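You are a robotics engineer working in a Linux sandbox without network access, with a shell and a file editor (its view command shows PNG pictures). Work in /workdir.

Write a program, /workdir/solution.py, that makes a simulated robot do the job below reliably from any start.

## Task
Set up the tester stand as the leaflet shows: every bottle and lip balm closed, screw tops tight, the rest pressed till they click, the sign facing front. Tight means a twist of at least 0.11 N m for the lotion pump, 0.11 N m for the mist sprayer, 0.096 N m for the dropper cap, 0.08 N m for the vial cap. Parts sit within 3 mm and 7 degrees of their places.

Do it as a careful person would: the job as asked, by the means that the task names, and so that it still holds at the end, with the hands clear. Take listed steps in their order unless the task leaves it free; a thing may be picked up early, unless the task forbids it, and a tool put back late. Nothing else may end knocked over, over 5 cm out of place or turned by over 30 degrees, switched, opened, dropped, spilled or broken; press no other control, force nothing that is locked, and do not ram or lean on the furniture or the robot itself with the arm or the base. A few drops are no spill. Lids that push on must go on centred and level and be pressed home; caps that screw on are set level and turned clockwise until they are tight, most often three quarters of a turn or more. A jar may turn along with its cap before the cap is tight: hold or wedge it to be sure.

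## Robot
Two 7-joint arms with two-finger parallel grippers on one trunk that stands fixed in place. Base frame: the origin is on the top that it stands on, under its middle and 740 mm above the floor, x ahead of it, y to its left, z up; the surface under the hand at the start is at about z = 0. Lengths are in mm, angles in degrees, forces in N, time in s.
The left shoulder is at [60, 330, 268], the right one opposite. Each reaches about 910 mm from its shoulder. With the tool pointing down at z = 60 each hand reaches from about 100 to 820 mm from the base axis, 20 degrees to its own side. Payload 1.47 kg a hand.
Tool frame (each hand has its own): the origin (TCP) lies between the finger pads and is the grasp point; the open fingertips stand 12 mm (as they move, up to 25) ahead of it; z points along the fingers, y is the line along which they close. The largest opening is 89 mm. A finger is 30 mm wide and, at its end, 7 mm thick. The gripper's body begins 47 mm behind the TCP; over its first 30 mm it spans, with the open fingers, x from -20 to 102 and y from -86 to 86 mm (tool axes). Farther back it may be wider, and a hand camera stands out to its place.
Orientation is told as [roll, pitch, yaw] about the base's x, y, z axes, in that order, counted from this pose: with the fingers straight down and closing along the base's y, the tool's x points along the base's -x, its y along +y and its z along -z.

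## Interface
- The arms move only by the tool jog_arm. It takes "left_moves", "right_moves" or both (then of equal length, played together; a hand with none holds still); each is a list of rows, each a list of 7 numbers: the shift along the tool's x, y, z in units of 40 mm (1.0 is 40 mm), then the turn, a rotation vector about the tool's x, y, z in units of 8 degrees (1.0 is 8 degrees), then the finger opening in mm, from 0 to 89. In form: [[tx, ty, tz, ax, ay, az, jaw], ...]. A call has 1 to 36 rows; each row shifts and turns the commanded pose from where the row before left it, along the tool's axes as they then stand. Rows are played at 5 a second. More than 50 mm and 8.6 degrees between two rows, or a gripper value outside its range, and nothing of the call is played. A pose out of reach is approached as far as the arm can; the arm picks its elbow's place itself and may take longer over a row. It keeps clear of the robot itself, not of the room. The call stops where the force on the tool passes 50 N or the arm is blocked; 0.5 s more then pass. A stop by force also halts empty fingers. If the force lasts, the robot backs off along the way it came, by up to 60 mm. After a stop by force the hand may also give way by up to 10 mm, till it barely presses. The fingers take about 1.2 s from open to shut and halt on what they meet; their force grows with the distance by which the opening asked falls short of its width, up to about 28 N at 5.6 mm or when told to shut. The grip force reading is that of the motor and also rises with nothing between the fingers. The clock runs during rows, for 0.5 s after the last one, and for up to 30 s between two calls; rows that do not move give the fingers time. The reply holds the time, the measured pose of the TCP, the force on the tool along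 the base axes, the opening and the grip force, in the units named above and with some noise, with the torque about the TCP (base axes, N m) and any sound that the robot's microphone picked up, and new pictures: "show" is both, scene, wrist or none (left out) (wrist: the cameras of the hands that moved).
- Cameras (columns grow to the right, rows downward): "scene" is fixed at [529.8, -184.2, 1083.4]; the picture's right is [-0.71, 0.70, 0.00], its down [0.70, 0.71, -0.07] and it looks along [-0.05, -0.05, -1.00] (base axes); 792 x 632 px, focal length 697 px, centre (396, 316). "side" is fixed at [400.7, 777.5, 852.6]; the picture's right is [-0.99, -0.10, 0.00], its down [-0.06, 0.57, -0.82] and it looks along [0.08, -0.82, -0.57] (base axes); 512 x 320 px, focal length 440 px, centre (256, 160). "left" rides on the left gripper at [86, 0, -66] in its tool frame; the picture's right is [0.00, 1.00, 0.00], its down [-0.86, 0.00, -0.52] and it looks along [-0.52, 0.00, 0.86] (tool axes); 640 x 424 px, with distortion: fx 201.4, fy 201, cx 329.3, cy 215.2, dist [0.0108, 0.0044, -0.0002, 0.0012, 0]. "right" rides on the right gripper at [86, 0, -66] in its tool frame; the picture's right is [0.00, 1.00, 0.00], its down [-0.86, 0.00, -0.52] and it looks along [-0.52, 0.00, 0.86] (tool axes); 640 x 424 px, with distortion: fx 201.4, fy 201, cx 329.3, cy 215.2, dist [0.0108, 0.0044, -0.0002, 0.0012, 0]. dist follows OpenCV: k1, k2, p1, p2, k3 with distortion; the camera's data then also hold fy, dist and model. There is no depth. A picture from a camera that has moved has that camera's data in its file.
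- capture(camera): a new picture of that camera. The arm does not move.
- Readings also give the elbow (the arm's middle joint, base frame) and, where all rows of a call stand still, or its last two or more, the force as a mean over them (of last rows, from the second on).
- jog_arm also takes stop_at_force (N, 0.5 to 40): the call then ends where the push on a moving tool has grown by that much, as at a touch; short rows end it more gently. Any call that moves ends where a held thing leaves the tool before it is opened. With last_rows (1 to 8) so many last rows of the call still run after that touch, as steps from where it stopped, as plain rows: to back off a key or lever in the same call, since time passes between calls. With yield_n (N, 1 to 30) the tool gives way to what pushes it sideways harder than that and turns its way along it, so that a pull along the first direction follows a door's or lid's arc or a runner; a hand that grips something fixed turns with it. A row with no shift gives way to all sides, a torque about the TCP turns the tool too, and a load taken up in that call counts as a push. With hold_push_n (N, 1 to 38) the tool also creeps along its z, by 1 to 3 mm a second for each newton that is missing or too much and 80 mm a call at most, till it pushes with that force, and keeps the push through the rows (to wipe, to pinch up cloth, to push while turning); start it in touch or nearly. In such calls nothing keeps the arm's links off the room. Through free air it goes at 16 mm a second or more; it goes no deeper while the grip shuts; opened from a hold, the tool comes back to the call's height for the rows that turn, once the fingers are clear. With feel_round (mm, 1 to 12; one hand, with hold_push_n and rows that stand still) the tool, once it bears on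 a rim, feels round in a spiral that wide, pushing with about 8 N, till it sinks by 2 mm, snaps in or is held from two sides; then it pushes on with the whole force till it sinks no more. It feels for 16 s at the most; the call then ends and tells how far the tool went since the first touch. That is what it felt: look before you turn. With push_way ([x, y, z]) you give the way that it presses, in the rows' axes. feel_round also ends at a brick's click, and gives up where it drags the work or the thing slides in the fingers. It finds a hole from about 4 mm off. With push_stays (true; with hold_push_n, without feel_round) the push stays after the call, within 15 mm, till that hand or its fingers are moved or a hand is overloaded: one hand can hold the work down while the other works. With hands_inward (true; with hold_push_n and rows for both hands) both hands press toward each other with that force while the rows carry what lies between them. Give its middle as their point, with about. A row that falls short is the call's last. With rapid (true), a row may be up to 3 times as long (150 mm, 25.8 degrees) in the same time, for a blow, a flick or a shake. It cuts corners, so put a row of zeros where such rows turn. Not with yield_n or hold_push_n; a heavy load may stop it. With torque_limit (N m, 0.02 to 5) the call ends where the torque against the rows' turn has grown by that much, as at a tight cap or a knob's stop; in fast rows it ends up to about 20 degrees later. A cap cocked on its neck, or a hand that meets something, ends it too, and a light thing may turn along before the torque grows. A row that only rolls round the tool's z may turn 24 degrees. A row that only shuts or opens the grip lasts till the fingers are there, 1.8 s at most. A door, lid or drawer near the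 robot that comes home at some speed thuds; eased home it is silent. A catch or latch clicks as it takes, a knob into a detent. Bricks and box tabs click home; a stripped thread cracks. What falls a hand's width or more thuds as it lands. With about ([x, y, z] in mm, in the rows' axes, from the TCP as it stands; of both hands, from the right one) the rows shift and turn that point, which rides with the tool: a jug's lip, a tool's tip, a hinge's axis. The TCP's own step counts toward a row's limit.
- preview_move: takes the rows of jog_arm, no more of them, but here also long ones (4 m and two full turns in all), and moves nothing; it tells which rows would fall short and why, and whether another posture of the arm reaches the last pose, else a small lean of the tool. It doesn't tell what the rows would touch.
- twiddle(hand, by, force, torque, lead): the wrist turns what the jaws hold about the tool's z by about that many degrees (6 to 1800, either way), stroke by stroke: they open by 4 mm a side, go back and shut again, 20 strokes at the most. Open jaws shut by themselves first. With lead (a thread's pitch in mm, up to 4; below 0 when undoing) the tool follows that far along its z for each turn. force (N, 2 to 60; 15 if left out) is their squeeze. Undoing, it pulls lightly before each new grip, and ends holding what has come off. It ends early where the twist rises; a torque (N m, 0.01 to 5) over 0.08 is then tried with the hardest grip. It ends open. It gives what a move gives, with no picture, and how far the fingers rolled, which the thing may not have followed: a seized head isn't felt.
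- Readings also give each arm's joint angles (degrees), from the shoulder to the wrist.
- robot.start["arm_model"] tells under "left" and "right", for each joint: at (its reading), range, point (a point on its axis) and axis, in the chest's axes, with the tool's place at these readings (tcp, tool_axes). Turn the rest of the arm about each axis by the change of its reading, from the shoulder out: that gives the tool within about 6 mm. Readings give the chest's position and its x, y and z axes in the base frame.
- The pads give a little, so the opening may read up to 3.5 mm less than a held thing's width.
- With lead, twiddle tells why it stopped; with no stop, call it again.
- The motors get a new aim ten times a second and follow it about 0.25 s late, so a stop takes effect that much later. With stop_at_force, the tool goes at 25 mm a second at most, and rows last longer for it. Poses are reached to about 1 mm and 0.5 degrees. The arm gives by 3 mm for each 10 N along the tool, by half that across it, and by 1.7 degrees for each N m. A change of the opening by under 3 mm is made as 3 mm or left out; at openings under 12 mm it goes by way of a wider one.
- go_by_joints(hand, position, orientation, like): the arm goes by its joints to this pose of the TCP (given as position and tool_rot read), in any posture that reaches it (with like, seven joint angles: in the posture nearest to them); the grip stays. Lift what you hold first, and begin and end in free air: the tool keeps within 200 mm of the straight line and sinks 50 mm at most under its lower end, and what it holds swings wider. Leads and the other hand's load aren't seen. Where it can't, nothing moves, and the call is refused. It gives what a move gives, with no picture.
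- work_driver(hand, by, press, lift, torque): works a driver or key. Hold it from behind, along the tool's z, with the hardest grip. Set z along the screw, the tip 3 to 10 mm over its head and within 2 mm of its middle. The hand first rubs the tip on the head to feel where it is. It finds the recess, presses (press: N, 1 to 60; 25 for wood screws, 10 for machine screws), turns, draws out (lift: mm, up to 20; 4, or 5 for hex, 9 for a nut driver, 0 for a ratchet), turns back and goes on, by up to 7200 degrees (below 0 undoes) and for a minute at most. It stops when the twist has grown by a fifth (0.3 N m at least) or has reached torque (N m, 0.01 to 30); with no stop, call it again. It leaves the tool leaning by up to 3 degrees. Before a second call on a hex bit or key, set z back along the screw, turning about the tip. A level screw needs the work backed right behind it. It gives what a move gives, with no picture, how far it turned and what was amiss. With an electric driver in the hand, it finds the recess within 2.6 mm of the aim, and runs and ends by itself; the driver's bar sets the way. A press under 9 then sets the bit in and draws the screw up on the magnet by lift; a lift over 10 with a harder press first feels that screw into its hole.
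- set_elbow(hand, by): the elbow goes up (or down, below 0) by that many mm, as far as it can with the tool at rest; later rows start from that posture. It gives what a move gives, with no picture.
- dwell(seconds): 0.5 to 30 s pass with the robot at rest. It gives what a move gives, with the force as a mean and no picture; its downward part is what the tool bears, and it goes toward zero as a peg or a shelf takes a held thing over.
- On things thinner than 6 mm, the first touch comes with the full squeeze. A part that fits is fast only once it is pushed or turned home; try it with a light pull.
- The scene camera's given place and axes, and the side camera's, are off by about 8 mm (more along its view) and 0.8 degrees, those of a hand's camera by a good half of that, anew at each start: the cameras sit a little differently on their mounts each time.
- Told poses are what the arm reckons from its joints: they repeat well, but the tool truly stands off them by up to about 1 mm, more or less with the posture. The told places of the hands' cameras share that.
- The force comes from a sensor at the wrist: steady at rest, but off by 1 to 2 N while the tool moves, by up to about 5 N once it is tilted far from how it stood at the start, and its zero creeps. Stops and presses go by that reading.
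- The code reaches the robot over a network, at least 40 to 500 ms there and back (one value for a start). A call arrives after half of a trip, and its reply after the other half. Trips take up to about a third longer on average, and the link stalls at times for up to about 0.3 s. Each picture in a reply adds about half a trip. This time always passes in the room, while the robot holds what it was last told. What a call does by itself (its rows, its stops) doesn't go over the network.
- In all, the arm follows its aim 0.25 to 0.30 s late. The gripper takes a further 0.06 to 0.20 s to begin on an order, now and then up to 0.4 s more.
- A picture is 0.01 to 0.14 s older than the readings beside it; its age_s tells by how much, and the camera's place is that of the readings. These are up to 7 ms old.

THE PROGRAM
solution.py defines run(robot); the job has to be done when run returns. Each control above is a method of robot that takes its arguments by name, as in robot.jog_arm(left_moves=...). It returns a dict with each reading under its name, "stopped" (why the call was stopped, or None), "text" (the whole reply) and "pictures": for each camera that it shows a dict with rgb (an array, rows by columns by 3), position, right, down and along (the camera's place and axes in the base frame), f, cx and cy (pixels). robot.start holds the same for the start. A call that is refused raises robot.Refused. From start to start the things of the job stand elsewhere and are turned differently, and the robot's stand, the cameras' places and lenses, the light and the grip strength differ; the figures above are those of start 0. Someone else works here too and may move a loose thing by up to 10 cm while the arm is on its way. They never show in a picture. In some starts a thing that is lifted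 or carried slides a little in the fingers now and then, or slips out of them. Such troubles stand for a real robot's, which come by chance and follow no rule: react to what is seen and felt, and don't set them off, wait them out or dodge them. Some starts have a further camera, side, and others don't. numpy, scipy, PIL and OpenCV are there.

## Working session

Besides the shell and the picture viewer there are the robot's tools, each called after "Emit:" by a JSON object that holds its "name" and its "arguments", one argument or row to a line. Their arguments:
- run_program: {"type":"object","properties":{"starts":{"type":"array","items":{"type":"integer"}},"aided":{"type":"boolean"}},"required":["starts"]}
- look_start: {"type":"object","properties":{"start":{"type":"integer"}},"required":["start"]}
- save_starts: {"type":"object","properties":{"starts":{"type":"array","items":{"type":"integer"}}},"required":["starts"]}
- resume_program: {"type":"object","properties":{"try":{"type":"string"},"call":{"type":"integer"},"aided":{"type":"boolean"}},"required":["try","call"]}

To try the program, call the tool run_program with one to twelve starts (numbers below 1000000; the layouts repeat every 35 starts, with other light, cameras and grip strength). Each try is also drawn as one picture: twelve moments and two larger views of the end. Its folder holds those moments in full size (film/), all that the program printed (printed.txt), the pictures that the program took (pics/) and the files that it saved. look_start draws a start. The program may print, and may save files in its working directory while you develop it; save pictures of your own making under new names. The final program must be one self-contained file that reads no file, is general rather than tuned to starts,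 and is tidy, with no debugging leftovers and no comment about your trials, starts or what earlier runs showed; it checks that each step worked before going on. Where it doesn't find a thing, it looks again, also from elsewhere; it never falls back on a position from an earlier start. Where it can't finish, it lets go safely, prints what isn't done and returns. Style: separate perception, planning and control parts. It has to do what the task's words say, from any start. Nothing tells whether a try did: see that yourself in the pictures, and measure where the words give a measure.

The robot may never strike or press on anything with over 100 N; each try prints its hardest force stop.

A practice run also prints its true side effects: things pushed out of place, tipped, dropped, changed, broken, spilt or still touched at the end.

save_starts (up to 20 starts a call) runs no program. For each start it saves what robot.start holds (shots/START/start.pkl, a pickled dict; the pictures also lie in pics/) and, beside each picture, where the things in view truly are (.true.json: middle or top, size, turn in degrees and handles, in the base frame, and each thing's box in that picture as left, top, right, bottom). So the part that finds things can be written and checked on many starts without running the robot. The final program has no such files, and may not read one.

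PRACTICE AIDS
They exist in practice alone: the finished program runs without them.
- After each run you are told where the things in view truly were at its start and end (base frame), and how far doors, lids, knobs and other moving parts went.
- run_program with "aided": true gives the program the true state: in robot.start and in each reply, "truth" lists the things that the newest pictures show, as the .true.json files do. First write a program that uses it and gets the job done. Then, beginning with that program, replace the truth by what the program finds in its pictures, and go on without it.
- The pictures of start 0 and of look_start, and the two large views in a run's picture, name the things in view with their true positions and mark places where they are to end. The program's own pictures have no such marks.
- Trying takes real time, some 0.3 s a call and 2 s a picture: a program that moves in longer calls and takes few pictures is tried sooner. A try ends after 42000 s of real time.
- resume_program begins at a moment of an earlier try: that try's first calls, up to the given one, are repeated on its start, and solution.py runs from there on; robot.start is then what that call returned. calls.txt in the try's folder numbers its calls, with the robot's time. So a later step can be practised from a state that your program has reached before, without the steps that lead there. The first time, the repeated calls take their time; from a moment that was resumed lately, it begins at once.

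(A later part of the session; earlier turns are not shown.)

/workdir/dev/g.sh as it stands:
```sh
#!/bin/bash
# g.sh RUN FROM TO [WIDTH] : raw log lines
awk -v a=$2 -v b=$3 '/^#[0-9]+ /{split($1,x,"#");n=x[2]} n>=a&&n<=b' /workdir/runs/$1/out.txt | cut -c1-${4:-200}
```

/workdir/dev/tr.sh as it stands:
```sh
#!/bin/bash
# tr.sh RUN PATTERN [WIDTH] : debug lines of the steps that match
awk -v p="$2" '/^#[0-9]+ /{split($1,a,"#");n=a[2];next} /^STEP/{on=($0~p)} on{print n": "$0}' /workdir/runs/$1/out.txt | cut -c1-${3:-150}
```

View /workdir/pics/m.png

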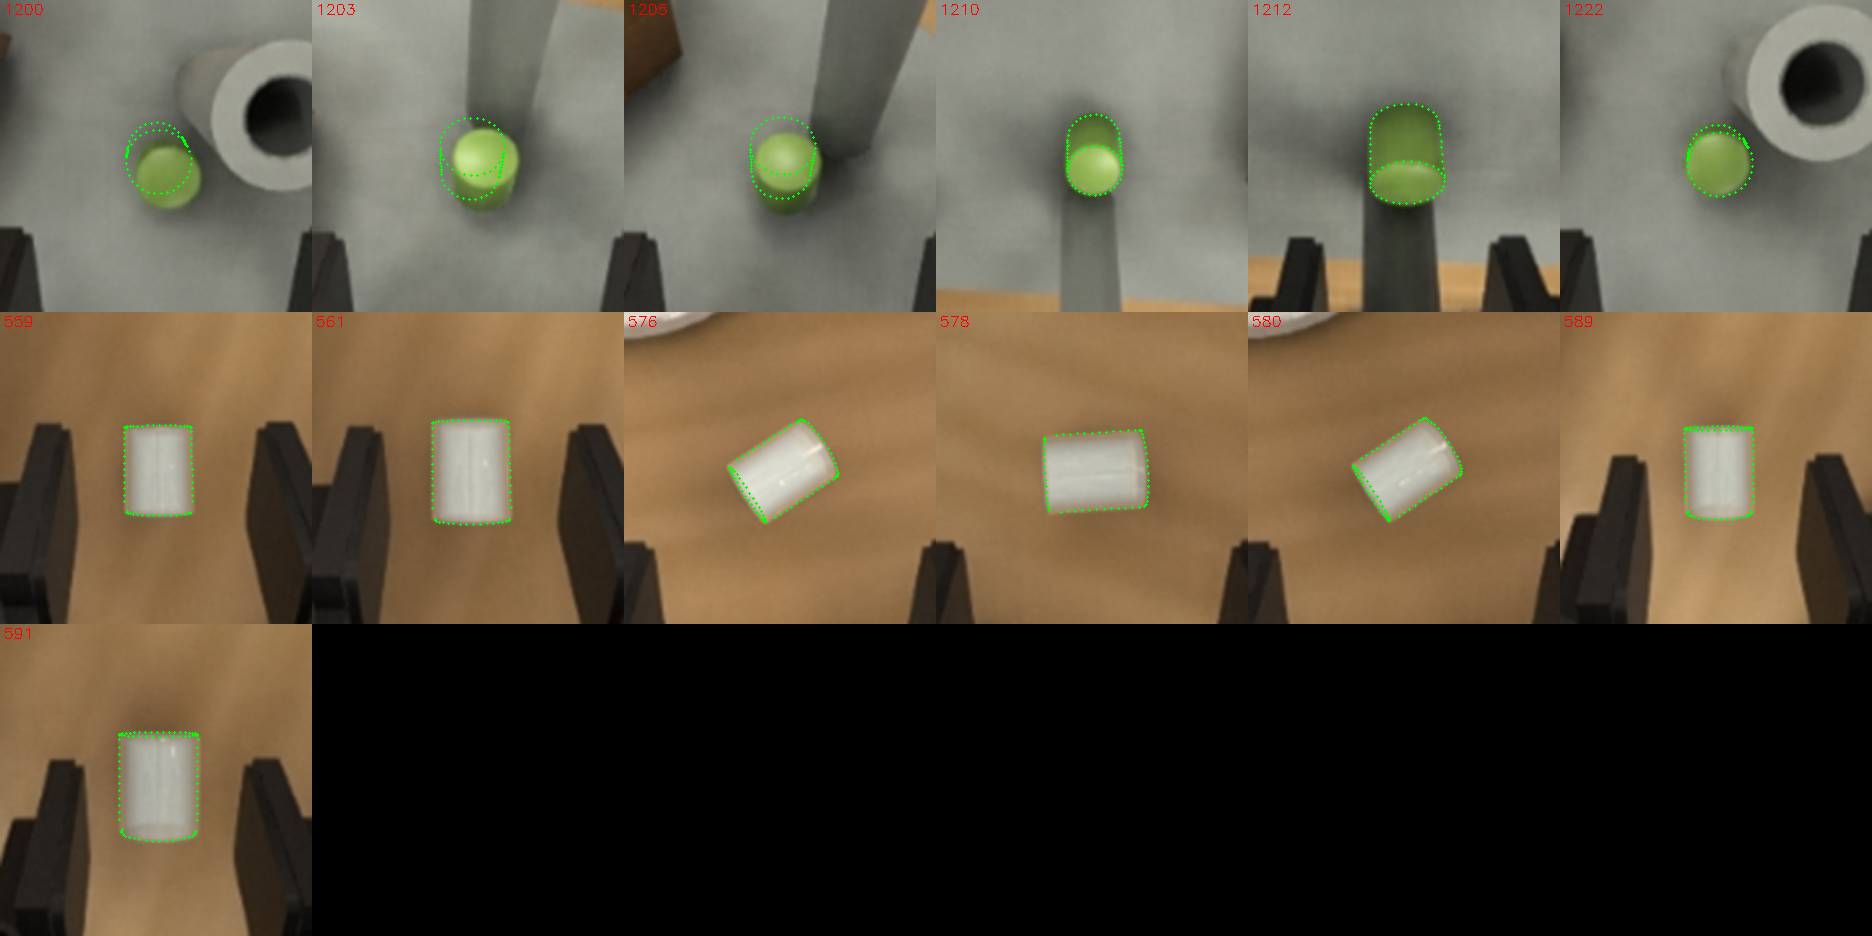

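```bash
cd /workdir/dev; grep -h "out of reach" ../runs/03[234]_start*/out.txt | cut -c1-330 | awk 'NR<=3'; grep -c "out of reach" ../runs/03[234]_start*/out.txt | grep -v ":0"; sed -n 1,330p src/e_planning.py
```

```text
#611 1089s R jog2  p[143.3,-261.4,39.5] r[-0,45,42] F[0.7,-0.4,0.1] M[0.060,0.030,-0.070] w26.8 g28 right hand out of reach, approached as far as the arm can: row 1 (row 1: the arm would meet the robot's body; short by 22.0 mm and 0.0 degrees)
#613 1090s R jog2  p[143.4,-261.3,39.4] r[-0,45,42] F[0.8,-0.5,0.1] M[0.070,0.040,-0.090] w26.8 g28 right hand out of reach, approached as far as the arm can: row 1 (row 1: the arm would meet the robot's body; short by 15.0 mm and 0.0 degrees)
#562 904s R jog5 {'stop_at_force': 4.0} p[144.4,-232.0,56.0] r[0,40,-26] F[0.3,-0.8,-0.7] M[0.120,0.090,-0.070] w39.6 g0 right hand out of reach, approached as far as the arm can: row 3 (row 3: the arm would meet the robot's body; short by 3.0 mm and 0.0 degrees)
../runs/033_start15/out.txt:2
../runs/034_start26/out.txt:14
from d4_judge import *
# ======================================================================================================================
# PLANNING: free space
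# ======================================================================================================================


class Room:
    """Height maps of all that a hand or an arm must stay clear of, grown by several margins."""

    CELL, CORNER, SHAPE = 2.0, np.array([-420.0, -1080.0]), (760, 1080)
    MARGINS = (1.5, 3.0, 5.0, 8.0, 12.0)
    FINGER_COST = np.array([np.inf, 9.0, 4.0, 1.0, 0.3, 0.0])        # by the number of margins that are kept
    BODY_COST = np.array([np.inf, np.inf, 12.0, 4.0, 1.0, 0.0])
    COARSE, ARM_MARGINS = 4, (62.0, 76.0, 95.0)
    ARM_COST = np.array([np.inf, 6.0, 1.5, 0.0])
    NOTHING = -200.0

    def __init__(self, world, parts, others, blanket=NOTHING, handled=""):
        """parts: (name, pose) of the things to keep clear of; others: balls of the arm that stands still;
        blanket: a height to keep above everywhere; handled: a part that the open fingers may come close to."""
        self.world, self.others = world, others
        self.options = {}                        # the free ways to have a grip, as far as they have been worked out
        furniture, ground = self.furniture(world)
        heights = np.maximum(furniture, np.float32(blanket))
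        for name, pose in parts:
            self.paint(heights, carry(pose, KINDS[name].skin(1.6, 3.0 * (name == handled))))
        coarse = cv2.dilate(heights, np.ones((self.COARSE,) * 2), anchor=(0, 0))[::self.COARSE, ::self.COARSE]
        coarse = np.maximum(coarse, MAT_TOP)
        self.arm_maps = [self.grown(coarse, margin, self.CELL * self.COARSE).ravel() for margin in self.ARM_MARGINS]
        for side in (-1, 1):
            self.paint(heights, lathe([(330, 66)], 1.6) + SHOULDER * [1, side, 0])
        self.maps = [np.maximum(self.grown(heights, margin, self.CELL), ground).ravel() for margin in self.MARGINS]

    _furniture = {}

    @classmethod
    def furniture(cls, world):
        """The heights of what stands fixed, and those down to which a finger may come on the mat and on the bench."""
        key = np.round(world.stand, 1).tobytes(), np.asarray(world.leaflet, float).tobytes()
        if key not in cls._furniture:
            cells = cls.CORNER + cls.CELL * (np.indices(cls.SHAPE, np.float32).transpose(1, 2, 0) + 0.5)
            heights = np.full(cls.SHAPE, cls.NOTHING, np.float32)
            heights[(cells - world.stand[:2, 3]) @ world.stand[:2, 1] > WALL] = 2000
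            for radius, top in TRUNK:
                heights[np.linalg.norm(cells, axis=2) < radius] = top
            ends = (-STAND_HALF_LENGTH, STAND_HALF_LENGTH)
            cls.paint(heights, carry(world.stand, sheet(*ends, -STAND_HALF_DEPTH, STAND_STEP, LOW_TOP, 1.4)))
            cls.paint(heights, carry(world.stand, sheet(*ends, STAND_STEP, STAND_HALF_DEPTH, HIGH_TOP, 1.4)))
            for x, y, radius, _, top in POSTS:
                cls.paint(heights, carry(world.stand, lathe([(top, radius)], 1.4) + [x, y, 0]))
            board = sheet(-LEAFLET_WIDTH / 2 - 5, LEAFLET_WIDTH / 2 + 5, -5, LEAFLET_HEIGHT + 60, 8, 1.4)
            board = board @ turn(0, LEAFLET_SLOPE).T
            board[:, 2] = np.minimum(board[:, 2], LEAFLET_HEIGHT * np.sin(np.radians(LEAFLET_SLOPE)) + 10)
            if world.leaflet is not None:
                cls.paint(heights, carry(world.leaflet, board))
            on_mat = outside((cells - world.stand[:2, 3]) @ world.stand[:2, :2], MAT) < 2
            cls._furniture = {key: (heights, np.float32(world.stand[2, 3] + MAT_TOP * on_mat + 0.5))}
        return cls._furniture[key]

    @classmethod
    def cells(cls, points, coarse=1):
        rows, columns = cls.SHAPE[0] // coarse, cls.SHAPE[1] // coarse
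        i = ((points[..., 0] - np.float32(cls.CORNER[0])) / (cls.CELL * coarse)).astype(np.int32).clip(0, rows - 1)
        j = ((points[..., 1] - np.float32(cls.CORNER[1])) / (cls.CELL * coarse)).astype(np.int32).clip(0, columns - 1)
        return i * columns + j

    @classmethod
    def paint(cls, heights, points):
        np.maximum.at(heights.ravel(), cls.cells(points), points[:, 2].astype(np.float32))

    @staticmethod
    def grown(heights, margin, cell):
        layers = []
        for across, above in ((1.0, 0.55), (0.75, 1.0)):
            radius = across * margin / cell
            grid = np.arange(-int(radius + 0.3), int(radius + 0.3) + 1)
            disc = (np.hypot(*np.meshgrid(grid, grid)) <= radius + 0.3).astype(np.uint8)
            layers.append(cv2.dilate(heights, disc) + np.float32(above * margin))
        return np.maximum(*layers)

    def kept(self, points, maps, coarse=1):
        """For each set of points, how many of the margins all of them keep."""
        cells, heights = self.cells(points, coarse), points[..., 2]
        count, doubtful = np.full(len(points), len(maps)), np.arange(len(points))
        for layer in maps[::-1]:
            doubtful = doubtful[(heights[doubtful] < layer[cells[doubtful]]).any(1)]
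            count[doubtful] -= 1
        return count

    def top_near(self, point):
        """The height of the highest thing within a hand's width of a point."""
        return self.arm_maps[0][self.cells(point, self.COARSE)] - self.ARM_MARGINS[0]

    def hand_cost(self, poses, opening):
        """How tight the hand stands at each of these poses; infinite where it would touch."""
        fingers, body = hand_points(opening)
        poses = poses.astype(np.float32)
        cost = self.FINGER_COST[self.kept(carry(poses, fingers), self.maps)]
        free = np.flatnonzero(np.isfinite(cost))
        points = carry(poses[free], body)
        cost[free] += self.BODY_COST[self.kept(points, self.maps)]
        cost[free[points[..., 2].min(1, initial=np.inf) < self.world.stand[2, 3] + MAT_TOP + 7]] = np.inf
        return cost

    def fits(self, pose, opening):
        return np.isfinite(self.hand_cost(pose[None], opening)[0])

    def arm_cost(self, arm, joints):
        """How awkward each posture is; infinite where the arm would touch the room, itself or the other arm."""
        balls, slack = arm.balls(joints).astype(np.float32), arm.slack(joints)
        elbow, wrist, hand = arm.ELBOW_BALL, arm.WRIST_BALL, arm.HAND_BALL
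        cost = self.ARM_COST[self.kept(balls[:, 1:hand], self.arm_maps, self.COARSE)]
        cost += 0.25 * beyond(slack, 15, np.inf) + 0.15 * beyond(joints[:, 3], 50, 150)
        cost += 0.05 * beyond(joints[:, 4], -90, 90) + 0.08 * beyond(joints[:, 5], 5, 110)
        cost += 0.01 * beyond(balls[:, wrist, 2] - balls[:, elbow, 2], -np.inf, 0)
        cost += 0.02 * beyond(balls[:, elbow, 2], 420, np.inf)
        sine, cosine = np.sin(np.radians(joints)), np.cos(np.radians(joints))
        cost += 10 * beyond(np.hypot(sine[:, [1, 5]], cosine[:, [2, 4]]), 0.5, np.inf).sum(1)     # near a singular posture
        own = np.minimum(nearest(balls[:, hand:], balls[:, :wrist]), nearest(balls[:, wrist:], balls[:, :elbow]))
        cost += 0.2 * beyond(own, 148, np.inf)
        folded = (joints[:, 3] < 32) | (joints[:, 3] > 165) | (joints[:, 5] > 128) | (own < 132)
        cost[(slack < 4) | folded | (nearest(balls, self.others[None]) < 145)] = np.inf
        for posture in arm.refused:
            likeness = np.abs(joints - posture).max(1)
            cost += np.where(likeness < 8, np.inf, 12.0 * (likeness < 25))
        return cost

    def clears(self, poses, load):
        """For each pose, whether a load (points in the tool frame) stays above everything."""
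        return self.kept(carry(poses.astype(np.float32), load), self.maps) > 1

    def roomy(self, poses, opening, load):
        """For each pose, whether the hand and its load (points in the tool frame) are well clear of everything."""
        points = carry(poses.astype(np.float32), np.vstack([*hand_points(opening), load]))
        floor = np.maximum(self.maps[-1][self.cells(points)], self.world.stand[2, 3] + MAT_TOP + 12)
        return (points[..., 2] > floor).all(1)

    def passable(self, arm, joints, opening, load, ends):
        """Whether arm, hand and load are well clear in all these postures; near the two ends, just clear will do."""
        if not np.isfinite(self.arm_cost(arm, joints)).all():
            return False
        poses = arm.tool(joints)
        tight = poses[~self.roomy(poses, opening, load)]
        near = np.linalg.norm(tight[:, None, :3, 3] - ends, axis=2).min(1) < 50
        return near.all() and np.isfinite(self.hand_cost(tight, opening)).all() and self.clears(tight, load).all()


# ======================================================================================================================
# PLANNING: ways through free air
# ======================================================================================================================

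NO_LOAD = np.zeros((0, 3))


def swing_samples(arm, start, end, spacing):
    """Postures along a swing of the joints, so many that the hand moves by about spacing mm between two."""
    marks = arm.balls(np.linspace(start, end, 13))[:, arm.WRIST_BALL:]
    return np.linspace(start, end, int(12 * np.linalg.norm(np.diff(marks, axis=0), axis=2).max() / spacing) + 2)


def legs(arm, start, end, span):
    """Splits a swing of the joints into legs of about span degrees, short enough for the robot to take as they are.

    The legs end, if they can, where the arm is not near a singular posture, since the robot may refuse to go there.
    """
    path = np.linspace(start, end, 61)
    stride = int(60 * span / max(np.max(np.abs(end - start) * [1, 1, 1, 1, 1, 1, 0.55]), span))
    regular = (np.abs(path[:, 1]) > 6) & (np.abs(path[:, 5]) > 12)
    stops = [0]
    while stops[-1] + stride < 60:
        ahead = stops[-1] + stride + np.array(sorted(range(-stride // 2, stride // 2), key=abs))
        stops.append(next((i for i in ahead if stops[-1] < i < 60 and regular[i]), ahead[0]))
    return [*path[stops[1:]], end]


def route(arm, room, start, end, opening, load=NO_LOAD):
    """Postures to swing through, from start to end, or None where no way is found.

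    Trees of free swings are grown from both ends, through postures that stray farther and farther, till they meet.
    """
    ends = arm.tool(np.array([start, end]))[:, :3, 3]

    def passable(joints):
        return room.passable(arm, joints, opening, load, ends)

    cramped = not passable(start[None])

    def free(a, b):
        samples = swing_samples(arm, a, b, 12)
        samples = samples[min(4 if cramped and a is start else 1, len(samples) - 1):]
        return passable(samples[::-7]) and passable(samples)

    def link(tree, via):
        nearby = sorted(tree[1:], key=lambda path: travel_cost(path[-1], via))[:3]
        return next((path for path in [tree[0], *nearby] if free(path[-1], via)), None)

    def straightened(way):
        if len(way) < 3:
            return way[1:]
        last = next(i for i in range(len(way) - 1, 0, -1) if i == 1 or free(way[0], way[i]))
        return [way[last], *straightened(way[last:])]

    if free(start, end):
        return [end]
    rng, trees = np.random.default_rng(0), ([[start]], [[end]])
    for count, spread in enumerate(np.r_[np.linspace(8, 50, 200), np.full(1000, 30)]):
        a, b = (tree[rng.integers(len(tree)) * (count > 100)][-1] for tree in trees)
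        via = a + rng.uniform(0, 1) * (b - a) + rng.normal(0, spread, 7)
        if passable(via[None]):
            first, last = paths = [link(tree, via) for tree in trees]
            if first and last:
                return straightened([*first, via, *last[::-1]])
            for tree, path in zip(trees, paths):
                tree += [[*path, via]] if path else []
    return None


def can_reach(arm, room, start, pose):
    """Whether the arm stays clear of everything, itself included, while the tool goes straight to a pose."""
    track, kept = arm.follow(start[None], between(arm.tool(start), pose, 6))
    return kept[0] and np.isfinite(room.arm_cost(arm, track[0, 1::2])).all()


def way_up(arm, room, start, opening, load, least):
    """How far the tool should go straight up to be well clear of everything, as far as the arm can follow."""
    pose, rise = arm.tool(start), 0.0
    while rise < least or rise < 300 and not room.roomy(shifted(pose, UP * rise)[None], opening, load)[0]:
        track, kept = arm.follow(start[None], shifted(pose, UP * (rise + 15))[None])
        start = track[0, -1]
        if not kept[0] or arm.slack(start) < 2 or rise >= 30 and np.isinf(room.arm_cost(arm, start[None])[0]):
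            break
        rise += 15
    return rise


@dataclass
class Stroke:
    """A working pose, and the pose straight above from which the hand comes down to it."""

    low: np.ndarray
    high: np.ndarray
    joints: np.ndarray                           # the posture at the high pose
    opening: float
    cost: float


def travel_cost(joints, start):
    change = np.abs(joints - start)
    return 0.012 * change[..., :4].max(-1) + 0.006 * change[..., 4:].max(-1)


def stroke_to(arm, room, low, opening, start, load=NO_LOAD, turn_by=0.0):
    """The best way down to a pose, or None. With turn_by, the tool must also be able to turn that far there."""
    joints = arm.postures(low)
    cost = room.arm_cost(arm, joints) + travel_cost(joints, start) if len(joints) else np.zeros(0)
    best = np.argsort(cost)[:14]
    joints = joints[best[np.isfinite(cost[best])]]
    if not len(joints):
        return None
    points = carry(low, np.vstack([hand_points(opening)[0], load]))
    rises = max(room.top_near(low[:3, 3]) + 22 - points[:, 2].min(), 50) + np.arange(0, 61, 20)
    rise = rises[room.roomy(shifted(low, UP * rises[:, None]), opening, load).argmax()]
    high = shifted(low, UP * rise)
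    track, kept = arm.follow(joints, between(low, high, int(rise / 30) + 1))
    tried = np.concatenate([joints[:, None], track], 1)
    if turn_by:
        more, also = arm.follow(joints, low @ upright(np.zeros(3), steps(0, turn_by, 10)[1:]))
        tried, kept = np.concatenate([tried, more], 1), kept & also
    cost = room.arm_cost(arm, tried.reshape(-1, 7)).reshape(len(joints), -1).max(1) + travel_cost(track[:, -1], start)
    cost[~kept] = np.inf
    best = cost.argmin()
    return Stroke(low, high, track[best, -1], opening, cost[best]) if np.isfinite(cost[best]) else None


def plan_view(arm, room, start, opening, points, sight, distance, screens):
    """The best posture from which the hand's camera sees the points, from about that direction and distance."""
    heading, tilt, far = (a.ravel() for a in np.meshgrid(np.arange(0.0, 360, 15), CAMERA_TILT + np.arange(-36, 50, 12),
                                                         distance * np.array([1, 1.12, 1.3, 1.5, 1.8, 2.2])))
    axes = tool_axes(heading, tilt)
    sights = axes @ turn(1, -CAMERA_TILT)[:, 2]
    eyes = points.mean(0) - far[:, None] * sights
    poses = make_pose(axes, eyes - axes @ CAMERA_PLACE)
    costs = 0.08 * angle_between(sights, sight) + 0.035 * (far - distance)
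    clear = np.flatnonzero(room.roomy(poses, opening, NO_LOAD))
    best, limit = None, np.inf
    for i in clear[np.argsort(costs[clear])]:
        if costs[i] > limit - 0.7:
            break
        extra = costs[i] + 10 * screens.hide(eyes[i], points).mean()
        joints = arm.postures(poses[i]) if extra < limit - 0.7 else []
        if len(joints):
            cost = room.arm_cost(arm, joints) + travel_cost(joints, start) + extra
            if cost.min() < limit:
                best, limit = joints[cost.argmin()], cost.min()
    return best


def plan_rest(arm, room, start, places):
    """The best posture with the hand pointing about down at one of the places."""
    poses = [make_pose(tool_axes(heading, 10.0), place) for place in places for heading in np.arange(0.0, 360, 45)]
    joints = np.vstack([np.zeros((0, 7))] + [arm.postures(pose) for pose in poses])
    cost = room.arm_cost(arm, joints) + travel_cost(joints, start)
    return joints[cost.argmin()] if np.isfinite(cost).any() else None


def plan_peeks(arm, room, start, hover, opening, load, points, screens_at):
    """Two poses near hover, the farther one first, from which the hand's camera sees the points past its load."""
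    forward, options = unit(hover[:3, 0] * [1, 1, 0]), []
    for height, ahead in ((h, a) for h in (3, 18, 35, 60) for a in (0, -18, 18, -36, 36)):
        pose = shifted(hover, UP * height + forward * ahead)
        if room.fits(pose, opening) and room.clears(pose[None], load)[0]:
            eye = carry(pose, CAMERA_PLACE)
            hidden = screens_at(pose).hide(eye, points).mean()
            options.append((6 * hidden + 0.015 * np.linalg.norm(eye - points.mean(0)), pose, eye - points.mean(0)))
    pairs = [(a[0] + b[0] + 0.2 * max(20 - angle_between(a[2], b[2]), 0), a[1], b[1])
             for a in options for b in options if np.linalg.norm(a[2]) >= np.linalg.norm(b[2])]
    for _, *poses in sorted(pairs, key=lambda pair: pair[0])[:30]:
        way = np.vstack([between(a, b, 3) for a, b in zip([arm.tool(start), *poses], poses)])
        track, kept = arm.follow(start[None], way)
        if kept[0] and np.isfinite(room.arm_cost(arm, track[0])).all():
            return poses
    return [hover]


# ======================================================================================================================
# PLANNING: grips
# ======================================================================================================================

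TILT_RANGE = (-60.0, 100.0)
GAPS = ((9.0, 0.0), (6.0, 0.5), (4.0, 2.0))      # room between each open finger and the part, and its cost
```

```bash
cd /workdir/dev; sed -n 330,670p src/e_planning.py
```

```text
GAPS = ((9.0, 0.0), (6.0, 0.5), (4.0, 2.0))      # room between each open finger and the part, and its cost
CANTS = (0.0, 12.0, -12.0, 24.0, -24.0)          # by how much the jaws may be out of level, about a lying part's axis


@dataclass
class Transfer:
    """How one hand takes a part and sets it down."""

    hold: np.ndarray                             # the part's pose in the tool frame
    span: float                                  # its width between the fingers
    pick: Stroke
    place: Stroke
    cost: float


def holding(lean, foot):
    """A part's pose in the tool frame; lean is the tool's tilt while the part is upright."""
    return make_pose(tool_axes(0.0, lean).swapaxes(-1, -2), foot)


@lru_cache(maxsize=None)
def grip_table(kind):
    """All grips on a part's band: lean, the foot's place in the tool frame, and a cost for a short or skewed hold."""
    lean, across, behind = (a.ravel() for a in np.meshgrid(np.arange(-175.0, 181, 5), np.arange(-15.0, 16, 1.5),
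                                                           np.arange(-3.0, 30, 1.5)))
    tip, axis = fingertip(kind.width), holding(lean, np.zeros(3))[:, :3, 2]
    foot = np.c_[across, 0 * across, tip - behind] - axis * kind.middle
    levels = steps(*kind.band, 1.0)
    line = foot[:, None] + axis[:, None] * levels[:, None]
    inside = np.minimum(PAD_HALF_WIDTH - np.abs(line[..., 0]), np.minimum(tip - line[..., 2],
                                                                          line[..., 2] - tip + PAD_LENGTH))
    contact = np.clip(inside / 4, 0, 1).sum(1) / min(len(levels), 18)
    cost = 12 * np.clip(1 - contact, 0, 1) ** 1.5 + 0.04 * np.abs(across) + 0.02 * np.abs(behind - 12)
    stouter = kind.skin(2.0)[kind.skin(2.0)[:, 1] > kind.width / 2 + 0.5]
    x, _, z = carry(holding(lean, foot), stouter[::len(stouter) // 150 + 1]).transpose(2, 0, 1)
    good = (contact > 0.3) & ((np.abs(x) > PAD_HALF_WIDTH + 2) | (z > tip + 2)).all(1)
    return lean[good], foot[good], cost[good]


def ways_to_face(kind, pose):
    """The headings from which level jaws can close on a part, each with how far the part leans that way."""
    slant = angle_between(pose[:3, 2], UP)
    if kind.length:
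        return azimuth(pose[:3, 0]) + np.array([0.0, 180.0]), np.zeros(2)
    if slant < 8 or slant > 172:
        return np.arange(0.0, 360, 10), np.full(36, 180.0 * (slant > 90))
    return azimuth(pose[:3, 2]) + np.array([0.0, 180.0]), np.array([slant, -slant])


def tool_at(kind, pose, lean, foot, heading, slant):
    """The tool pose that holds a part, which is at pose, with the given grip."""
    axes = tool_axes(heading, lean - slant)
    middle = kind.middle
    in_tool = foot + holding(lean, foot)[..., :3, 2] * middle
    return make_pose(axes, carry(pose, UP * middle) - (axes @ in_tool[..., None])[..., 0])


def pad_bottom(poses, opening):
    """The height of the finger pads' lowest point."""
    x, y, z = PAD_HALF_WIDTH - PAD_CORNER, opening / 2 + 6, fingertip(opening) - PAD_CORNER
    corners = [(i * x, j * y, z - back) for i in (-1, 1) for j in (-1, 1) for back in (0, 36)]
    return carry(poses, corners)[..., 2].min(-1) - PAD_CORNER


def usable_grips(kind, stations, variety):
    """The few best grips for each lean that keep the fingers above the given heights at each (pose, height)."""
    lean, foot, cost = grip_table(kind)
    for pose, lowest in stations:
        fits = np.full(len(lean), np.inf)
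        for slant in set(ways_to_face(kind, pose)[1]):
            tilt = wrap(lean - slant)
            spare = pad_bottom(tool_at(kind, pose, lean, foot, 0.0, slant), kind.width) - lowest
            able = (tilt >= TILT_RANGE[0]) & (tilt <= TILT_RANGE[1]) & (spare >= 0)
            fits = np.where(able, np.minimum(fits, 0.02 * np.abs(tilt) + 0.5 * np.clip(2 - spare, 0, 2)), fits)
        lean, foot, cost = (a[np.isfinite(fits)] for a in (lean, foot, cost + fits))
    chosen = []
    for value in np.unique(lean):
        left = np.flatnonzero(lean == value)
        for _ in range(variety):
            if len(left):
                chosen.append(left[cost[left].argmin()])
                left = left[np.linalg.norm(foot[left] - foot[chosen[-1]], axis=1) > 5]
    return [(lean[i], foot[i], cost[i]) for i in sorted(chosen, key=lambda i: cost[i])]


def hand_options(room, kind, pose, lean, foot):
    """(cost, tool pose, opening) for each free way to have this grip on a part at pose, the best first."""
    key = kind, pose.tobytes(), lean, foot.tobytes()
    if key in room.options:
        return room.options[key]
    heading, slant = ways_to_face(kind, pose)
    tilt = wrap(lean - slant)
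    able = (tilt >= TILT_RANGE[0]) & (tilt <= TILT_RANGE[1])
    level, options = tool_at(kind, pose, lean, foot, heading[able], slant[able]), []
    openings = [round(kind.width + 2 * gap) for gap, _ in GAPS]
    for cant in CANTS if is_lying(pose) else CANTS[:1]:
        poses = pose @ upright(np.zeros(3), cant) @ np.linalg.inv(pose) @ level
        cost = np.array([room.hand_cost(poses, opening) + extra for opening, (_, extra) in zip(openings, GAPS)])
        if cant:
            lowest = [np.minimum(pad_bottom(poses, opening), pad_bottom(poses, kind.width)) for opening in openings]
            cost += np.where(np.array(lowest) > floor_at(room.world, kind, pose), 0.2 * abs(cant), np.inf)
        options += [(cost[g, i], poses[i], openings[g]) for i, g in enumerate(cost.argmin(0)) if cost[g, i] < np.inf]
        if not cant and len(options) == len(level) and all(option[0] < 3 for option in options):
            break
    return room.options.setdefault(key, sorted(options, key=lambda option: option[0]))


def best_stroke(arm, room, options, start, limit=np.inf, **more):
    """The cheapest stroke to one of the options, if it costs less than limit."""
    best = None
    for cost, pose, opening in options:
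        if cost >= limit - 0.3:
            break
        stroke = stroke_to(arm, room, pose, opening, start, **more)
        if stroke and stroke.cost + cost < limit:
            best = replace(stroke, cost=stroke.cost + cost)
            limit = best.cost
    return best


def floor_at(world, kind, pose):
    """How low the fingers may come beside a loose part."""
    return world.ground(carry(pose, UP * kind.middle)) + 1.2


def faces_alike(kind, pose, target):
    return not kind.length or pose[:3, 0] @ target[:3, 0] > 0


def plan_transfer(arm, room, kind, start, source, target, lowest, variety=3):
    """The best way to take a part from source to target, where the fingers may come down to the height lowest."""
    best, stations = None, [(source, floor_at(room.world, kind, source)), (target, lowest)]
    for lean, foot, cost in usable_grips(kind, stations, variety):
        limit = (best.cost - 1.0 if best else np.inf) - cost
        if limit < 2:
            break
        picks = hand_options(room, kind, source, lean, foot)
        places = hand_options(room, kind, target, lean, foot) if picks and picks[0][0] < limit else []
        load = carry(holding(lean, foot), kind.skin(8))
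        pick = places and best_stroke(arm, room, picks, start, limit - places[0][0], load=load)
        if pick:
            hold = np.linalg.inv(pick.low) @ source
            facing = [option for option in places if faces_alike(kind, option[1] @ hold, target)]
            place = best_stroke(arm, room, facing, pick.joints, limit - pick.cost, load=load)
            if place:
                best = Transfer(hold, kind.width, pick, place, cost + pick.cost + place.cost)
    return best


@dataclass(frozen=True)
class StandIn:
    """What a loose part is taken for when it is only moved: itself, itself with another band, or an upright block."""

    kind: Kind
    shape: Kind
    cost: float = 0.0
    askew: float = 0.0                           # the angle from the part's axis to the sides of the block
    VARIETY = 6

    def pose(self, pose):
        if self.shape.length == self.kind.length:
            return pose
        return upright(carry(pose, UP * self.kind.height / 2) - UP * self.shape.height / 2, azimuth(pose[:3, 2]) + self.askew)

    def is_free(self, room, pose):
        """Whether there is room for the hand to grip it at all."""
        shape, pose = self.shape, self.pose(pose)
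        return any(hand_options(room, shape, pose, lean, foot)
                   for lean, foot, _ in usable_grips(shape, [(pose, floor_at(room.world, shape, pose))], self.VARIETY))

    def plan(self, arm, room, start, source, target):
        """The best way to move it from source to target. Only with its own band can it be stood up."""
        if self.cost and not is_lying(target):
            return None
        ends = self.pose(source), self.pose(target)
        transfer = plan_transfer(arm, room, self.shape, start, *ends, floor_at(room.world, self.shape, ends[1]), self.VARIETY)
        return transfer and replace(transfer, hold=np.linalg.inv(transfer.pick.low) @ source)


@lru_cache(maxsize=None)
def stand_ins(kind):
    """The stand-ins for a lying part, the best first."""
    found, stoutest = [StandIn(kind, kind)], 2 * max(radius for _, radius in kind.profile)
    for (z0, r0), (z1, r1) in zip(kind.profile, kind.profile[1:]):
        cuts = np.linspace(z0, z1, int((z1 - z0) / 24) + 2).tolist()
        found += [StandIn(kind, replace(kind, band=band), 3.0 if r0 > 4 else 7.0) for band in zip(cuts, cuts[1:])
                  if z1 - z0 > 7 and abs(r1 - r0) < 0.7 and abs(np.mean(band) - kind.middle) > 9]
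    for askew in range(15, 180, 15) if kind.short else [90] * (kind.height < 70):
        length, width = 2 * np.abs((kind.skin(2.0)[:, [2, 1]] - [kind.height / 2, 0]) @ turn(2, askew)[:2, :2]).max(0)
        shape = replace(kind, profile=((0, width / 2), (stoutest, width / 2)), length=length,
                        band=(0.25 * stoutest, 0.75 * stoutest))
        found.append(StandIn(kind, shape, 3.0 + 0.15 * abs((askew + 45) % 90 - 45), askew))
    return sorted(found, key=lambda stand_in: stand_in.cost)


def plan_placing(arm, room, kind, start, hold, target, lowest):
    """The best way down to a target with a part that is already held."""
    lean = np.degrees(np.arctan2(hold[0, 2], -hold[2, 2]))
    options = [(cost, pose, opening) for cost, pose, opening in hand_options(room, kind, target, lean, hold[:3, 3])
               if pad_bottom(pose, kind.width) > lowest and faces_alike(kind, pose @ hold, target)]
    return best_stroke(arm, room, options, start, load=carry(hold, kind.skin(8)))


def resting_place(world, name):
    """Where a part comes to rest when it is set in place, before it is screwed or pressed home."""
    return shifted(world.home(name), UP * KINDS[name].travel)


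def entry_depth(kind):
    """How far a part goes down from where its foot is level with the top of what takes it, till it rests."""
    if kind.on:
        return KINDS[kind.on].home[2] + KINDS[kind.on].height - kind.home[2] - kind.travel
    return (HIGH_TOP if kind.home[1] > STAND_STEP else LOW_TOP) - kind.home[2]


def engagement(kind):
    """The last part of that way, on which a close fit is needed."""
    return min(entry_depth(kind) - next((z for z, radius in kind.profile if radius > 4.7), 0), 12.0)


def plan_setting(arm, room, name, start, source):
    target = resting_place(room.world, name)
    return plan_transfer(arm, room, KINDS[name], start, source, target, target[2, 3] + KINDS[name].reach)


def tool_for(low, hold, target, keep_heading):
    """The tool pose nearest to low that brings a held part to target."""
    if keep_heading:
        return target @ np.linalg.inv(hold)
    axis = (low @ hold)[:3, 2]
    swing = unit(np.cross(axis, target[:3, 2])) * np.radians(angle_between(axis, target[:3, 2]))
    axes = Rotation.from_rotvec(swing).as_matrix() @ low[:3, :3]
    return make_pose(axes, target[:3, 3] - axes @ hold[:3, 3])


# ======================================================================================================================
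# PLANNING: screwing, pressing, and moving parts to where they can be taken
# ======================================================================================================================


def pointing_down(fingertips, opening):
    """Tool poses, one for each 10 degrees of heading clockwise, that put the fingertips at a point."""
    return make_pose(tool_axes(np.arange(0.0, -360, -10), 0.0), fingertips + UP * fingertip(opening))


def plan_turning(arm, room, kind, pose, start):
    """A stroke down to a screw top, and the angle by which the hand is free to turn it in one go."""
    opening = round(kind.width + 9)
    poses = pointing_down(carry(pose, UP * max(kind.band[0] + 3, kind.band[1] - 18)), kind.width)
    cost = room.hand_cost(shifted(poses, -UP * min(kind.travel, 2.0)), opening)
    for arc in (180, 120, 90, 60, 40):
        worst = np.max([np.roll(cost, -k) for k in range(arc // 10 + 1)], 0)
        options = [(worst[i], poses[i], opening) for i in np.argsort(worst) if worst[i] < (9 if arc > 60 else 30)]
        stroke = best_stroke(arm, room, options, start, turn_by=arc)
        if stroke:
            return stroke, arc
    raise Trouble(f"there is no room to turn the {kind.name}")


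def stroke_to_any(arm, room, poses, cost, opening, start, purpose):
    """The cheapest stroke to one of the poses."""
    options = [(cost[i], poses[i], opening) for i in np.argsort(cost) if np.isfinite(cost[i])]
    stroke = best_stroke(arm, room, options, start)
    if not stroke:
        raise Trouble(f"there is no room to {purpose}")
    return stroke


def plan_pressing(arm, room, kind, pose, start):
    """A stroke that ends with the shut fingertips on a part's top."""
    poses = pointing_down(carry(pose, UP * kind.height), 0)
    cost = room.hand_cost(shifted(poses, -UP * kind.travel), 0)
    return stroke_to_any(arm, room, poses, cost, 0, start, f"press the {kind.name}")


def plan_straightening(arm, room, start):
    """A stroke that puts the fingers round the top of the leaning sign, evenly on both sides of its slot."""
    home, opening = room.world.home("sign"), round(2 * sign_lean(room.world) + 15)
    across, heading = (a.ravel() for a in np.meshgrid(steps(-60, 60, 15), azimuth(home[:3, 0]) + np.array([0, 180])))
    poses = make_pose(tool_axes(heading, 0.0), carry(home, np.c_[across, 0 * across, 0 * across + KINDS["sign"].height]))
    cost = room.hand_cost(poses, opening) + 0.02 * np.abs(across)
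    return stroke_to_any(arm, room, poses, cost, opening, start, "straighten the sign")


def room_to_roll(world, name):
    """How far a part that lies on the mat can roll, to the side where that is less, before it drops off the edge."""
    pose, middle, distances = world.parts[name], world.middle(name), steps(0, 100, 2.0)
    way = unit(np.cross(UP, pose[:3, 2])) * distances[:, None]
    off = np.minimum(world.ground(middle + way), world.ground(middle - way)) < world.ground(middle) - 1
    return distances[off].min(initial=np.inf) if is_lying(pose) else np.inf


def free_spots(world, name, near):
    """Points on the mat with room around them, the roomiest and nearest first."""
    spots = carry(world.stand, sheet(*(MAT + np.array([42, -42, 42, -42])), MAT_TOP, 15))
    stand = sheet(-STAND_HALF_LENGTH, STAND_HALF_LENGTH, -STAND_HALF_DEPTH, STAND_HALF_DEPTH, 0, 12)
    posts = [ring(radius, 0, 6) + [x, y, 0] for x, y, radius, *_ in POSTS]
    things = np.vstack([carry(world.stand, np.vstack([stand, *posts])),
                        *[carry(pose, KINDS[other].skin(12)) for other, pose in world.others(name)]])
    room = np.linalg.norm(spots[:, None, :2] - things[:, :2], axis=2).min(1)
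    merit = np.minimum(room, 70) - 0.04 * np.linalg.norm(spots - near, axis=1)
    chosen = []
    for i in np.argsort(-merit):
        if room[i] > 30 and all(np.linalg.norm(spots[i] - other) > 60 for other in chosen):
            chosen.append(spots[i])
    return chosen, things


def ways_to_leave(world, name, spot, things):
    """Poses in which a part can be left at a spot: upright if it can stand, or lying clear of other things."""
    kind, radius = KINDS[name], max(r for _, r in KINDS[name].profile)
    poses = [upright(spot)] if kind.profile[0][1] > 8 else []
    for axis in direction(azimuth(world.stand[:3, 0]) + np.arange(0.0, 360, 45)):
        pose = along(spot + UP * radius - axis * kind.middle, axis)
        skin = carry(pose, kind.skin(12))
        if nearest(skin[:, :2], things[:, :2]) > 15 and world.ground(skin).min() > spot[2] - 1:
            poses.append(pose)
    return poses


def best_leaving(world, name, near, plan, cost_onward, limit=np.inf):
    """The best plan(pose) that leaves a part at a free spot on the mat, and that pose; None if none is within limit.

    cost_onward(pose) gives the cost of going on from there; it is counted in the plan's cost.
    """
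    best = None
    spots, things = free_spots(world, name, near)
    for spot in spots[:7]:
        for pose in ways_to_leave(world, name, spot, things):
            found = plan(pose)
            cost = found.cost + cost_onward(pose) if found and found.cost < limit - 4 else np.inf
            if cost < limit:
                best, limit = (replace(found, cost=cost), pose), cost
        if best and limit < 22:
            break
    return best
```

```bash
cd /workdir/dev; cat src/b_robot.py
```

```text
from a_geometry import *
# ======================================================================================================================
# MODELS: the robot
# ======================================================================================================================

PAD_HALF_WIDTH, PAD_LENGTH, PAD_CORNER = 16.0, 42.0, 3.0
WIDEST = 89.0
SHOULDER = np.array([60.0, 330.0, 268.0])
TRUNK = ((95.0, 200.0), (50.0, 2000.0))           # radius and top of its foot and of its pole
CAMERA_PLACE = np.array([86.0, 0.0, -66.0])
CAMERA_TILT = 31.0                               # tool tilt at which the hand's camera looks straight down


def fingertip(opening):
    """How far the fingertips stand ahead of the TCP."""
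    return np.sqrt(55.0 ** 2 - (opening / 2 - 9) ** 2) - 30


@lru_cache(maxsize=None)
def hand_points(opening):
    """Points on the fingers, and on the rest of the hand, in the tool frame."""
    tip, inner = fingertip(opening), opening / 2
    root, knuckle_y, knuckle_z = tip - PAD_LENGTH, 53 + 0.42 * opening, tip - 68 - 0.15 * opening
    edge, flat = PAD_HALF_WIDTH, PAD_HALF_WIDTH - PAD_CORNER
    finger = np.vstack([box(-edge, edge, inner, inner + 7, root, tip - PAD_CORNER, 7),
                        sheet(-flat, flat, inner, inner + 7, tip, 4),
                        box(-8, 8, inner + 7, inner + 13, root, tip - 8, 7)])
    link = np.vstack([block((-14, 14, inner + 1, inner + 14, root), (-14, 14, 30, knuckle_y - 9, knuckle_z + 9), 10),
                      block((-8, 8, 45, knuckle_y, knuckle_z), (-8, 8, 45, 53, knuckle_z - 25), 10)])
    body = np.vstack([block((-21, 21, -50, 50, -47), (-38, 38, -53, 53, -135), 14),
                      box(-58, -30, -18, 18, -128, -79, 12),
                      block((93, 97, -21, 21, -61), (75, 117, -21, 21, -92), 10),
                      box(75, 80, -21, 21, -80, -72, 10),
                      block((80, 90, -10, 10, -90), (36, 46, -10, 10, -120), 14),
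                      lathe([(-200, 46), (-135, 46)], 20)])
    return np.vstack([finger, finger * [1, -1, 1]]), np.vstack([link, link * [1, -1, 1], body])


class Arm:
    """Kinematics of one arm. Joint angles may come in batches."""

    LOW = np.array([-175.0, -116, -175, -3, -175, -95, -175])
    HIGH = np.array([175.0, 118, 175, 181, 175, 178, 175])
    UPPER, FORE, HAND = np.array([[52.5, 0, 293], [-77.5, 0, 342.5], [-76, 0, 247]])
    FLIP = np.diag([-1.0, -1.0, 1.0])
    ELBOW_BALL, WRIST_BALL, HAND_BALL = 6, 16, 20                  # where these begin in the string of balls

    def __init__(self, side):
        self.side = side
        self.sign = 1 if side == "right" else -1
        self.shoulder = SHOULDER * [1, -self.sign, 1]
        self.refused = []                        # postures that the robot would not go to

    def chain(self, joints):
        """Axes of the seven links, then the places of elbow, wrist and TCP."""
        links = []
        for i in range(7):
            step = turn(1, joints[..., i]) if i % 2 else turn(2, self.sign * joints[..., i])
            links.append(links[-1] @ step if links else step)
        elbow = self.shoulder + links[2] @ self.UPPER
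        wrist = elbow + links[3] @ self.FORE
        return links, elbow, wrist, wrist + links[5] @ self.HAND

    def tool(self, joints):
        links, _, _, tcp = self.chain(joints)
        return make_pose(links[6] @ self.FLIP, tcp)

    def balls(self, joints):
        """Centres of a string of balls, each about 46 mm in radius, that fill the arm from shoulder to fingers."""
        links, elbow, wrist, tcp = self.chain(joints)
        return np.concatenate([carry(make_pose(axes, origin), centres) for axes, origin, centres in (
            (links[1], self.shoulder, [(0, 0, 0), (0, 80, 0), (0, 80, 70), (0, 75, 135), (0, 0, 150), (0, 0, 225)]),
            (links[3], elbow, [(0, 25, 0), (0, -30, 0), (0, -85, 0), (-40, -80, 48), (-77, -70, 95), (-77, 0, 95),
                               (-77, 0, 155), (-77, 0, 210)]),
            (links[4], wrist, [(0, -45, -95), (0, -45, -45), (0, -40, 0), (0, 25, 0)]),
            (links[6] @ self.FLIP, tcp, [(0, 0, -250), (0, 0, -190), (0, 0, -130), (75, 0, -80), (0, 0, -70),
                                         (0, 0, -20)]))], -2)

    def slack(self, joints):
        """Degrees left to the nearest joint limit."""
        return np.minimum(joints - self.LOW, self.HIGH - joints).min(-1)

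    def postures(self, pose):
        """Joint angles that reach a pose, sampled over the arm's free motion."""
        last = np.repeat(np.arange(-172.0, 173.0, 4.0), 2)
        link6 = pose[:3, :3] @ self.FLIP @ turn(2, -self.sign * last)
        reach = pose[:3, 3] - link6 @ self.HAND - self.shoulder
        upper, fore = np.linalg.norm(self.UPPER), np.linalg.norm(self.FORE)
        with np.errstate(invalid="ignore"):
            bend = np.degrees(np.arccos((np.sum(reach ** 2, 1) - upper ** 2 - fore ** 2) / (2 * upper * fore)))
            fourth = bend + angle_between(self.UPPER, self.FORE)
            in4 = turn(1, -fourth) @ self.UPPER + self.FORE
            in6 = np.einsum("nij,ni->nj", link6, reach)
            spread = np.degrees(np.arccos(in4[:, 2] / np.hypot(in6[:, 0], in6[:, 2])))
        sixth = np.degrees(np.arctan2(-in6[:, 0], in6[:, 2])) + spread * np.resize([1, -1], len(last))
        fifth = azimuth(in4) - azimuth(np.einsum("nij,nj->ni", turn(1, sixth), in6))
        link3 = link6 @ turn(1, -sixth) @ turn(2, -fifth) @ turn(1, -fourth)
        first, second = azimuth(link3[:, :, 2]), angle_between(link3[:, :, 2], UP)
        third = azimuth(link3[:, 2] * [-1, 1, 1])
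        joints = np.vstack([np.c_[self.sign * (first + flip), second * side, self.sign * (third + flip), fourth,
                                  self.sign * fifth, sixth, last] for flip, side in ((0, 1), (180, -1))])
        joints = wrap(joints[np.isfinite(joints).all(1)])
        return joints[self.slack(joints) > 0]

    def follow(self, joints, poses):
        """Joint angles along a run of poses, moving the joints as little as possible, as jogging does.

        Returns them for a batch of starting postures (postures x poses x 7), and which of these kept to the way.
        """
        track, kept = [], np.ones(len(joints), bool)
        for pose in poses:
            for _ in range(3):
                links, elbow, wrist, tcp = self.chain(joints)
                axes = np.stack([m[..., 1] if i % 2 else self.sign * m[..., 2] for i, m in enumerate(links)], 1)
                pivots = np.stack(np.broadcast_arrays(*[self.shoulder] * 3, elbow, wrist, wrist, tcp), 1)
                jacobian = np.concatenate([np.cross(axes, tcp[:, None] - pivots) / 300, axes], 2).swapaxes(1, 2)
                swing = np.cross(links[6] @ self.FLIP, pose[:3, :3], axis=-2).sum(-1) / 2
                error = np.c_[(pose[:3, 3] - tcp) / 300, swing]
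                pull = np.linalg.solve(jacobian @ jacobian.swapaxes(1, 2) + 1e-5 * np.eye(6), error[..., None])
                step = np.degrees(jacobian.swapaxes(1, 2) @ pull)[..., 0]
                joints = joints + step
                kept &= np.abs(step).max(1) < 20
            kept &= np.linalg.norm(error, axis=1) < 0.003
            track.append(joints)
        return np.stack(track, 1), kept
```

```bash
cd /workdir/dev; ./tr.sh 034_start23 "green cap" 200 | head -30; ./g.sh 034_start26 562 563 400; ./g.sh 034_start26 592 594 400; ./g.sh 033_start15 607 616 330
```

```text
894: STEP green cap
903: LOCATE green cap set() [385.2 110.1   7.5] [ 0.6  0.4 -0.6] h-71 t180
912: LOCATE purple cap set() [399.9 120.1   9.6] [ 0.4  0.4 -0.6] h-120 t0
912: PLAN purple cap 11.9 right span17 [16.  -0.  27.6] (-125, -25, 35, 4.8) (-145, -25, 35, 0.6)
918: SIGHT purple cap 0.92 0.92 n64 d0.62 [-0.3 -0.4 -0. ]
920: SIGHT purple cap 0.93 0.96 n70 d0.59 [ 0.1  0.  -0.1]
925: HOLD 0.90 n63 d0.60 [-0.3  0.3 -0.2] 0.0
927: HOLD 0.93 n60 d0.31 [0.1 0.  0.1] 0.1
940: LOCATE green cap set() [384.4 110.2   7.6] [ 0.5 -0.7  0.2] h-153 t180
943: Trouble: no way is found to bring the green cap to its place.
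943: STEP green cap
951: LOCATE green cap set() [384.  110.9   7.5] [-0.2 -0.8 -0.1] h-140 t180
953: Trouble: no way is found to bring the green cap to its place.
953: STEP green cap
960: LOCATE green cap set() [384.2 110.5   7.5] [0.1 0.4 0. ] h-126 t180
962: Trouble: no way is found to bring the green cap to its place.
962: STEP green cap
969: LOCATE green cap set() [384.8 110.5   7.6] [-0.4  0.4  0.1] h-127 t180
972: Trouble: no way is found to bring the green cap to its place.
972: STEP green cap
980: LOCATE green cap set() [384.3 109.9   7.7] [0.9 0.1 0.1] h-110 t180
982: Trouble: no way is found to bring the green cap to its place.
982: STEP green cap
989: LOCATE green cap set() [384.6 110.8   7.5] [-0.9 -0.5 -0.2] h-140 t180
991: Trouble: no way is found to bring the green cap to its place.
991: STEP green cap
998: LOCATE green cap set() [384.5 110.3   7.6] [0.4 0.3 0.1] h-119 t180
1000: Trouble: no way is found to bring the green cap to its place.
1000: STEP green cap
1007: LOCATE green cap set() [384.4 109.7   7.8] [0.5 0.5 0.2] h-111 t180
#562 904s R jog5 {'stop_at_force': 4.0} p[144.4,-232.0,56.0] r[0,40,-26] F[0.3,-0.8,-0.7] M[0.120,0.090,-0.070] w39.6 g0 right hand out of reach, approached as far as the arm can: row 3 (row 3: the arm would meet the robot's body; short by 3.0 mm and 0.0 degrees)
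#563 905s R jog8 {'stop_at_force': 4.0} p[144.4,-232.1,56.0] r[0,40,-26] F[0.3,-1.0,-1.0] M[0.150,0.100,-0.090] w39.6 g0 right hand out of reach, approached as far as the arm can: row 1 (row 1: the arm would meet the robot's body; short by 3.0 mm and 0.0 degrees)
#592 961s R jog5 {'stop_at_force': 4.0} p[142.6,-231.2,55.7] r[-0,30,-26] F[0.3,-1.0,-0.7] M[0.140,0.080,-0.060] w34.0 g0 right hand out of reach, approached as far as the arm can: row 2 (row 2: the arm would meet the robot's body; short by 3.0 mm and 0.0 degrees)
#593 962s R jog8 {'stop_at_force': 4.0} p[142.7,-231.1,55.7] r[-0,30,-26] F[0.4,-0.7,-0.7] M[0.100,0.110,-0.040] w34.0 g0 right hand out of reach, approached as far as the arm can: row 1 (row 1: the arm would meet the robot's body; short by 3.0 mm and 0.0 degrees)
#594 963s R jog1  p[142.6,-231.1,55.7] r[-0,30,-26] F[0.4,-0.8,-0.9] M[0.130,0.120,-0.050] w0.0 g23 
#607 pic right
SIGHT slim cover 0.96 0.94 n65 d0.39 [0.2 0.  0. ]
#608 1085s R jog5 {'stop_at_force': 4.0} p[143.6,-262.3,49.3] r[-0,45,42] F[0.3,-0.7,0.2] M[0.090,-0.010,-0.080] w45.2 g0 
#609 1087s R jog4 {'stop_at_force': 4.0} p[143.3,-261.6,36.3] r[-0,45,42] F[0.4,-0.2,0.1] M[0.050,-0.010,-0.040] w45.2 g0 
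#610 1088s R jog1  p[143.4,-261.5,36.4] r[-0,45,42] F[0.3,0.0,0.2] M[0.030,0.010,-0.030] w26.8 g28 
#611 1089s R jog2  p[143.3,-261.4,39.5] r[-0,45,42] F[0.7,-0.4,0.1] M[0.060,0.030,-0.070] w26.8 g28 right hand out of reach, approached as far as the arm can: row 1 (row 1: the arm would meet the robot's body; short by 22.0 mm and 0.0 degrees)
#612 pic right
#613 1090s R jog2  p[143.4,-261.3,39.4] r[-0,45,42] F[0.8,-0.5,0.1] M[0.070,0.040,-0.090] w26.8 g28 right hand out of reach, approached as far as the arm can: row 1 (row 1: the arm would meet the robot's body; short by 15.0 mm and 0.0 degrees)
#614 1092s R go_by_j dq4 q[129,-14,-92,136,4,108,-93]  p[161.8,-207.8,197.7] r[-65,20,-55] F[0.2,-0.4,-0.1] M[0.030,-0.020,-0.050] w26.8 g28 
#615 1093s R go_by_j dq4 q[131,-7,-92,132,13,111,-85]  p[156.0,-171.1,221.5] r[-66,12,-62] F[0.0,-0.3,0.1] M[0.040,-0.050,-0.040] w26.8 g28 
#616 1095s R go_by_j dq2 q[126,-40,-99,136,-2,62,-100]  p[302.2,-88.1,108.2] r[-16,42,-51] F[0.4,-0.6,-0.4] M[0.090,0.050,-0.040] w26.8 g28 
```

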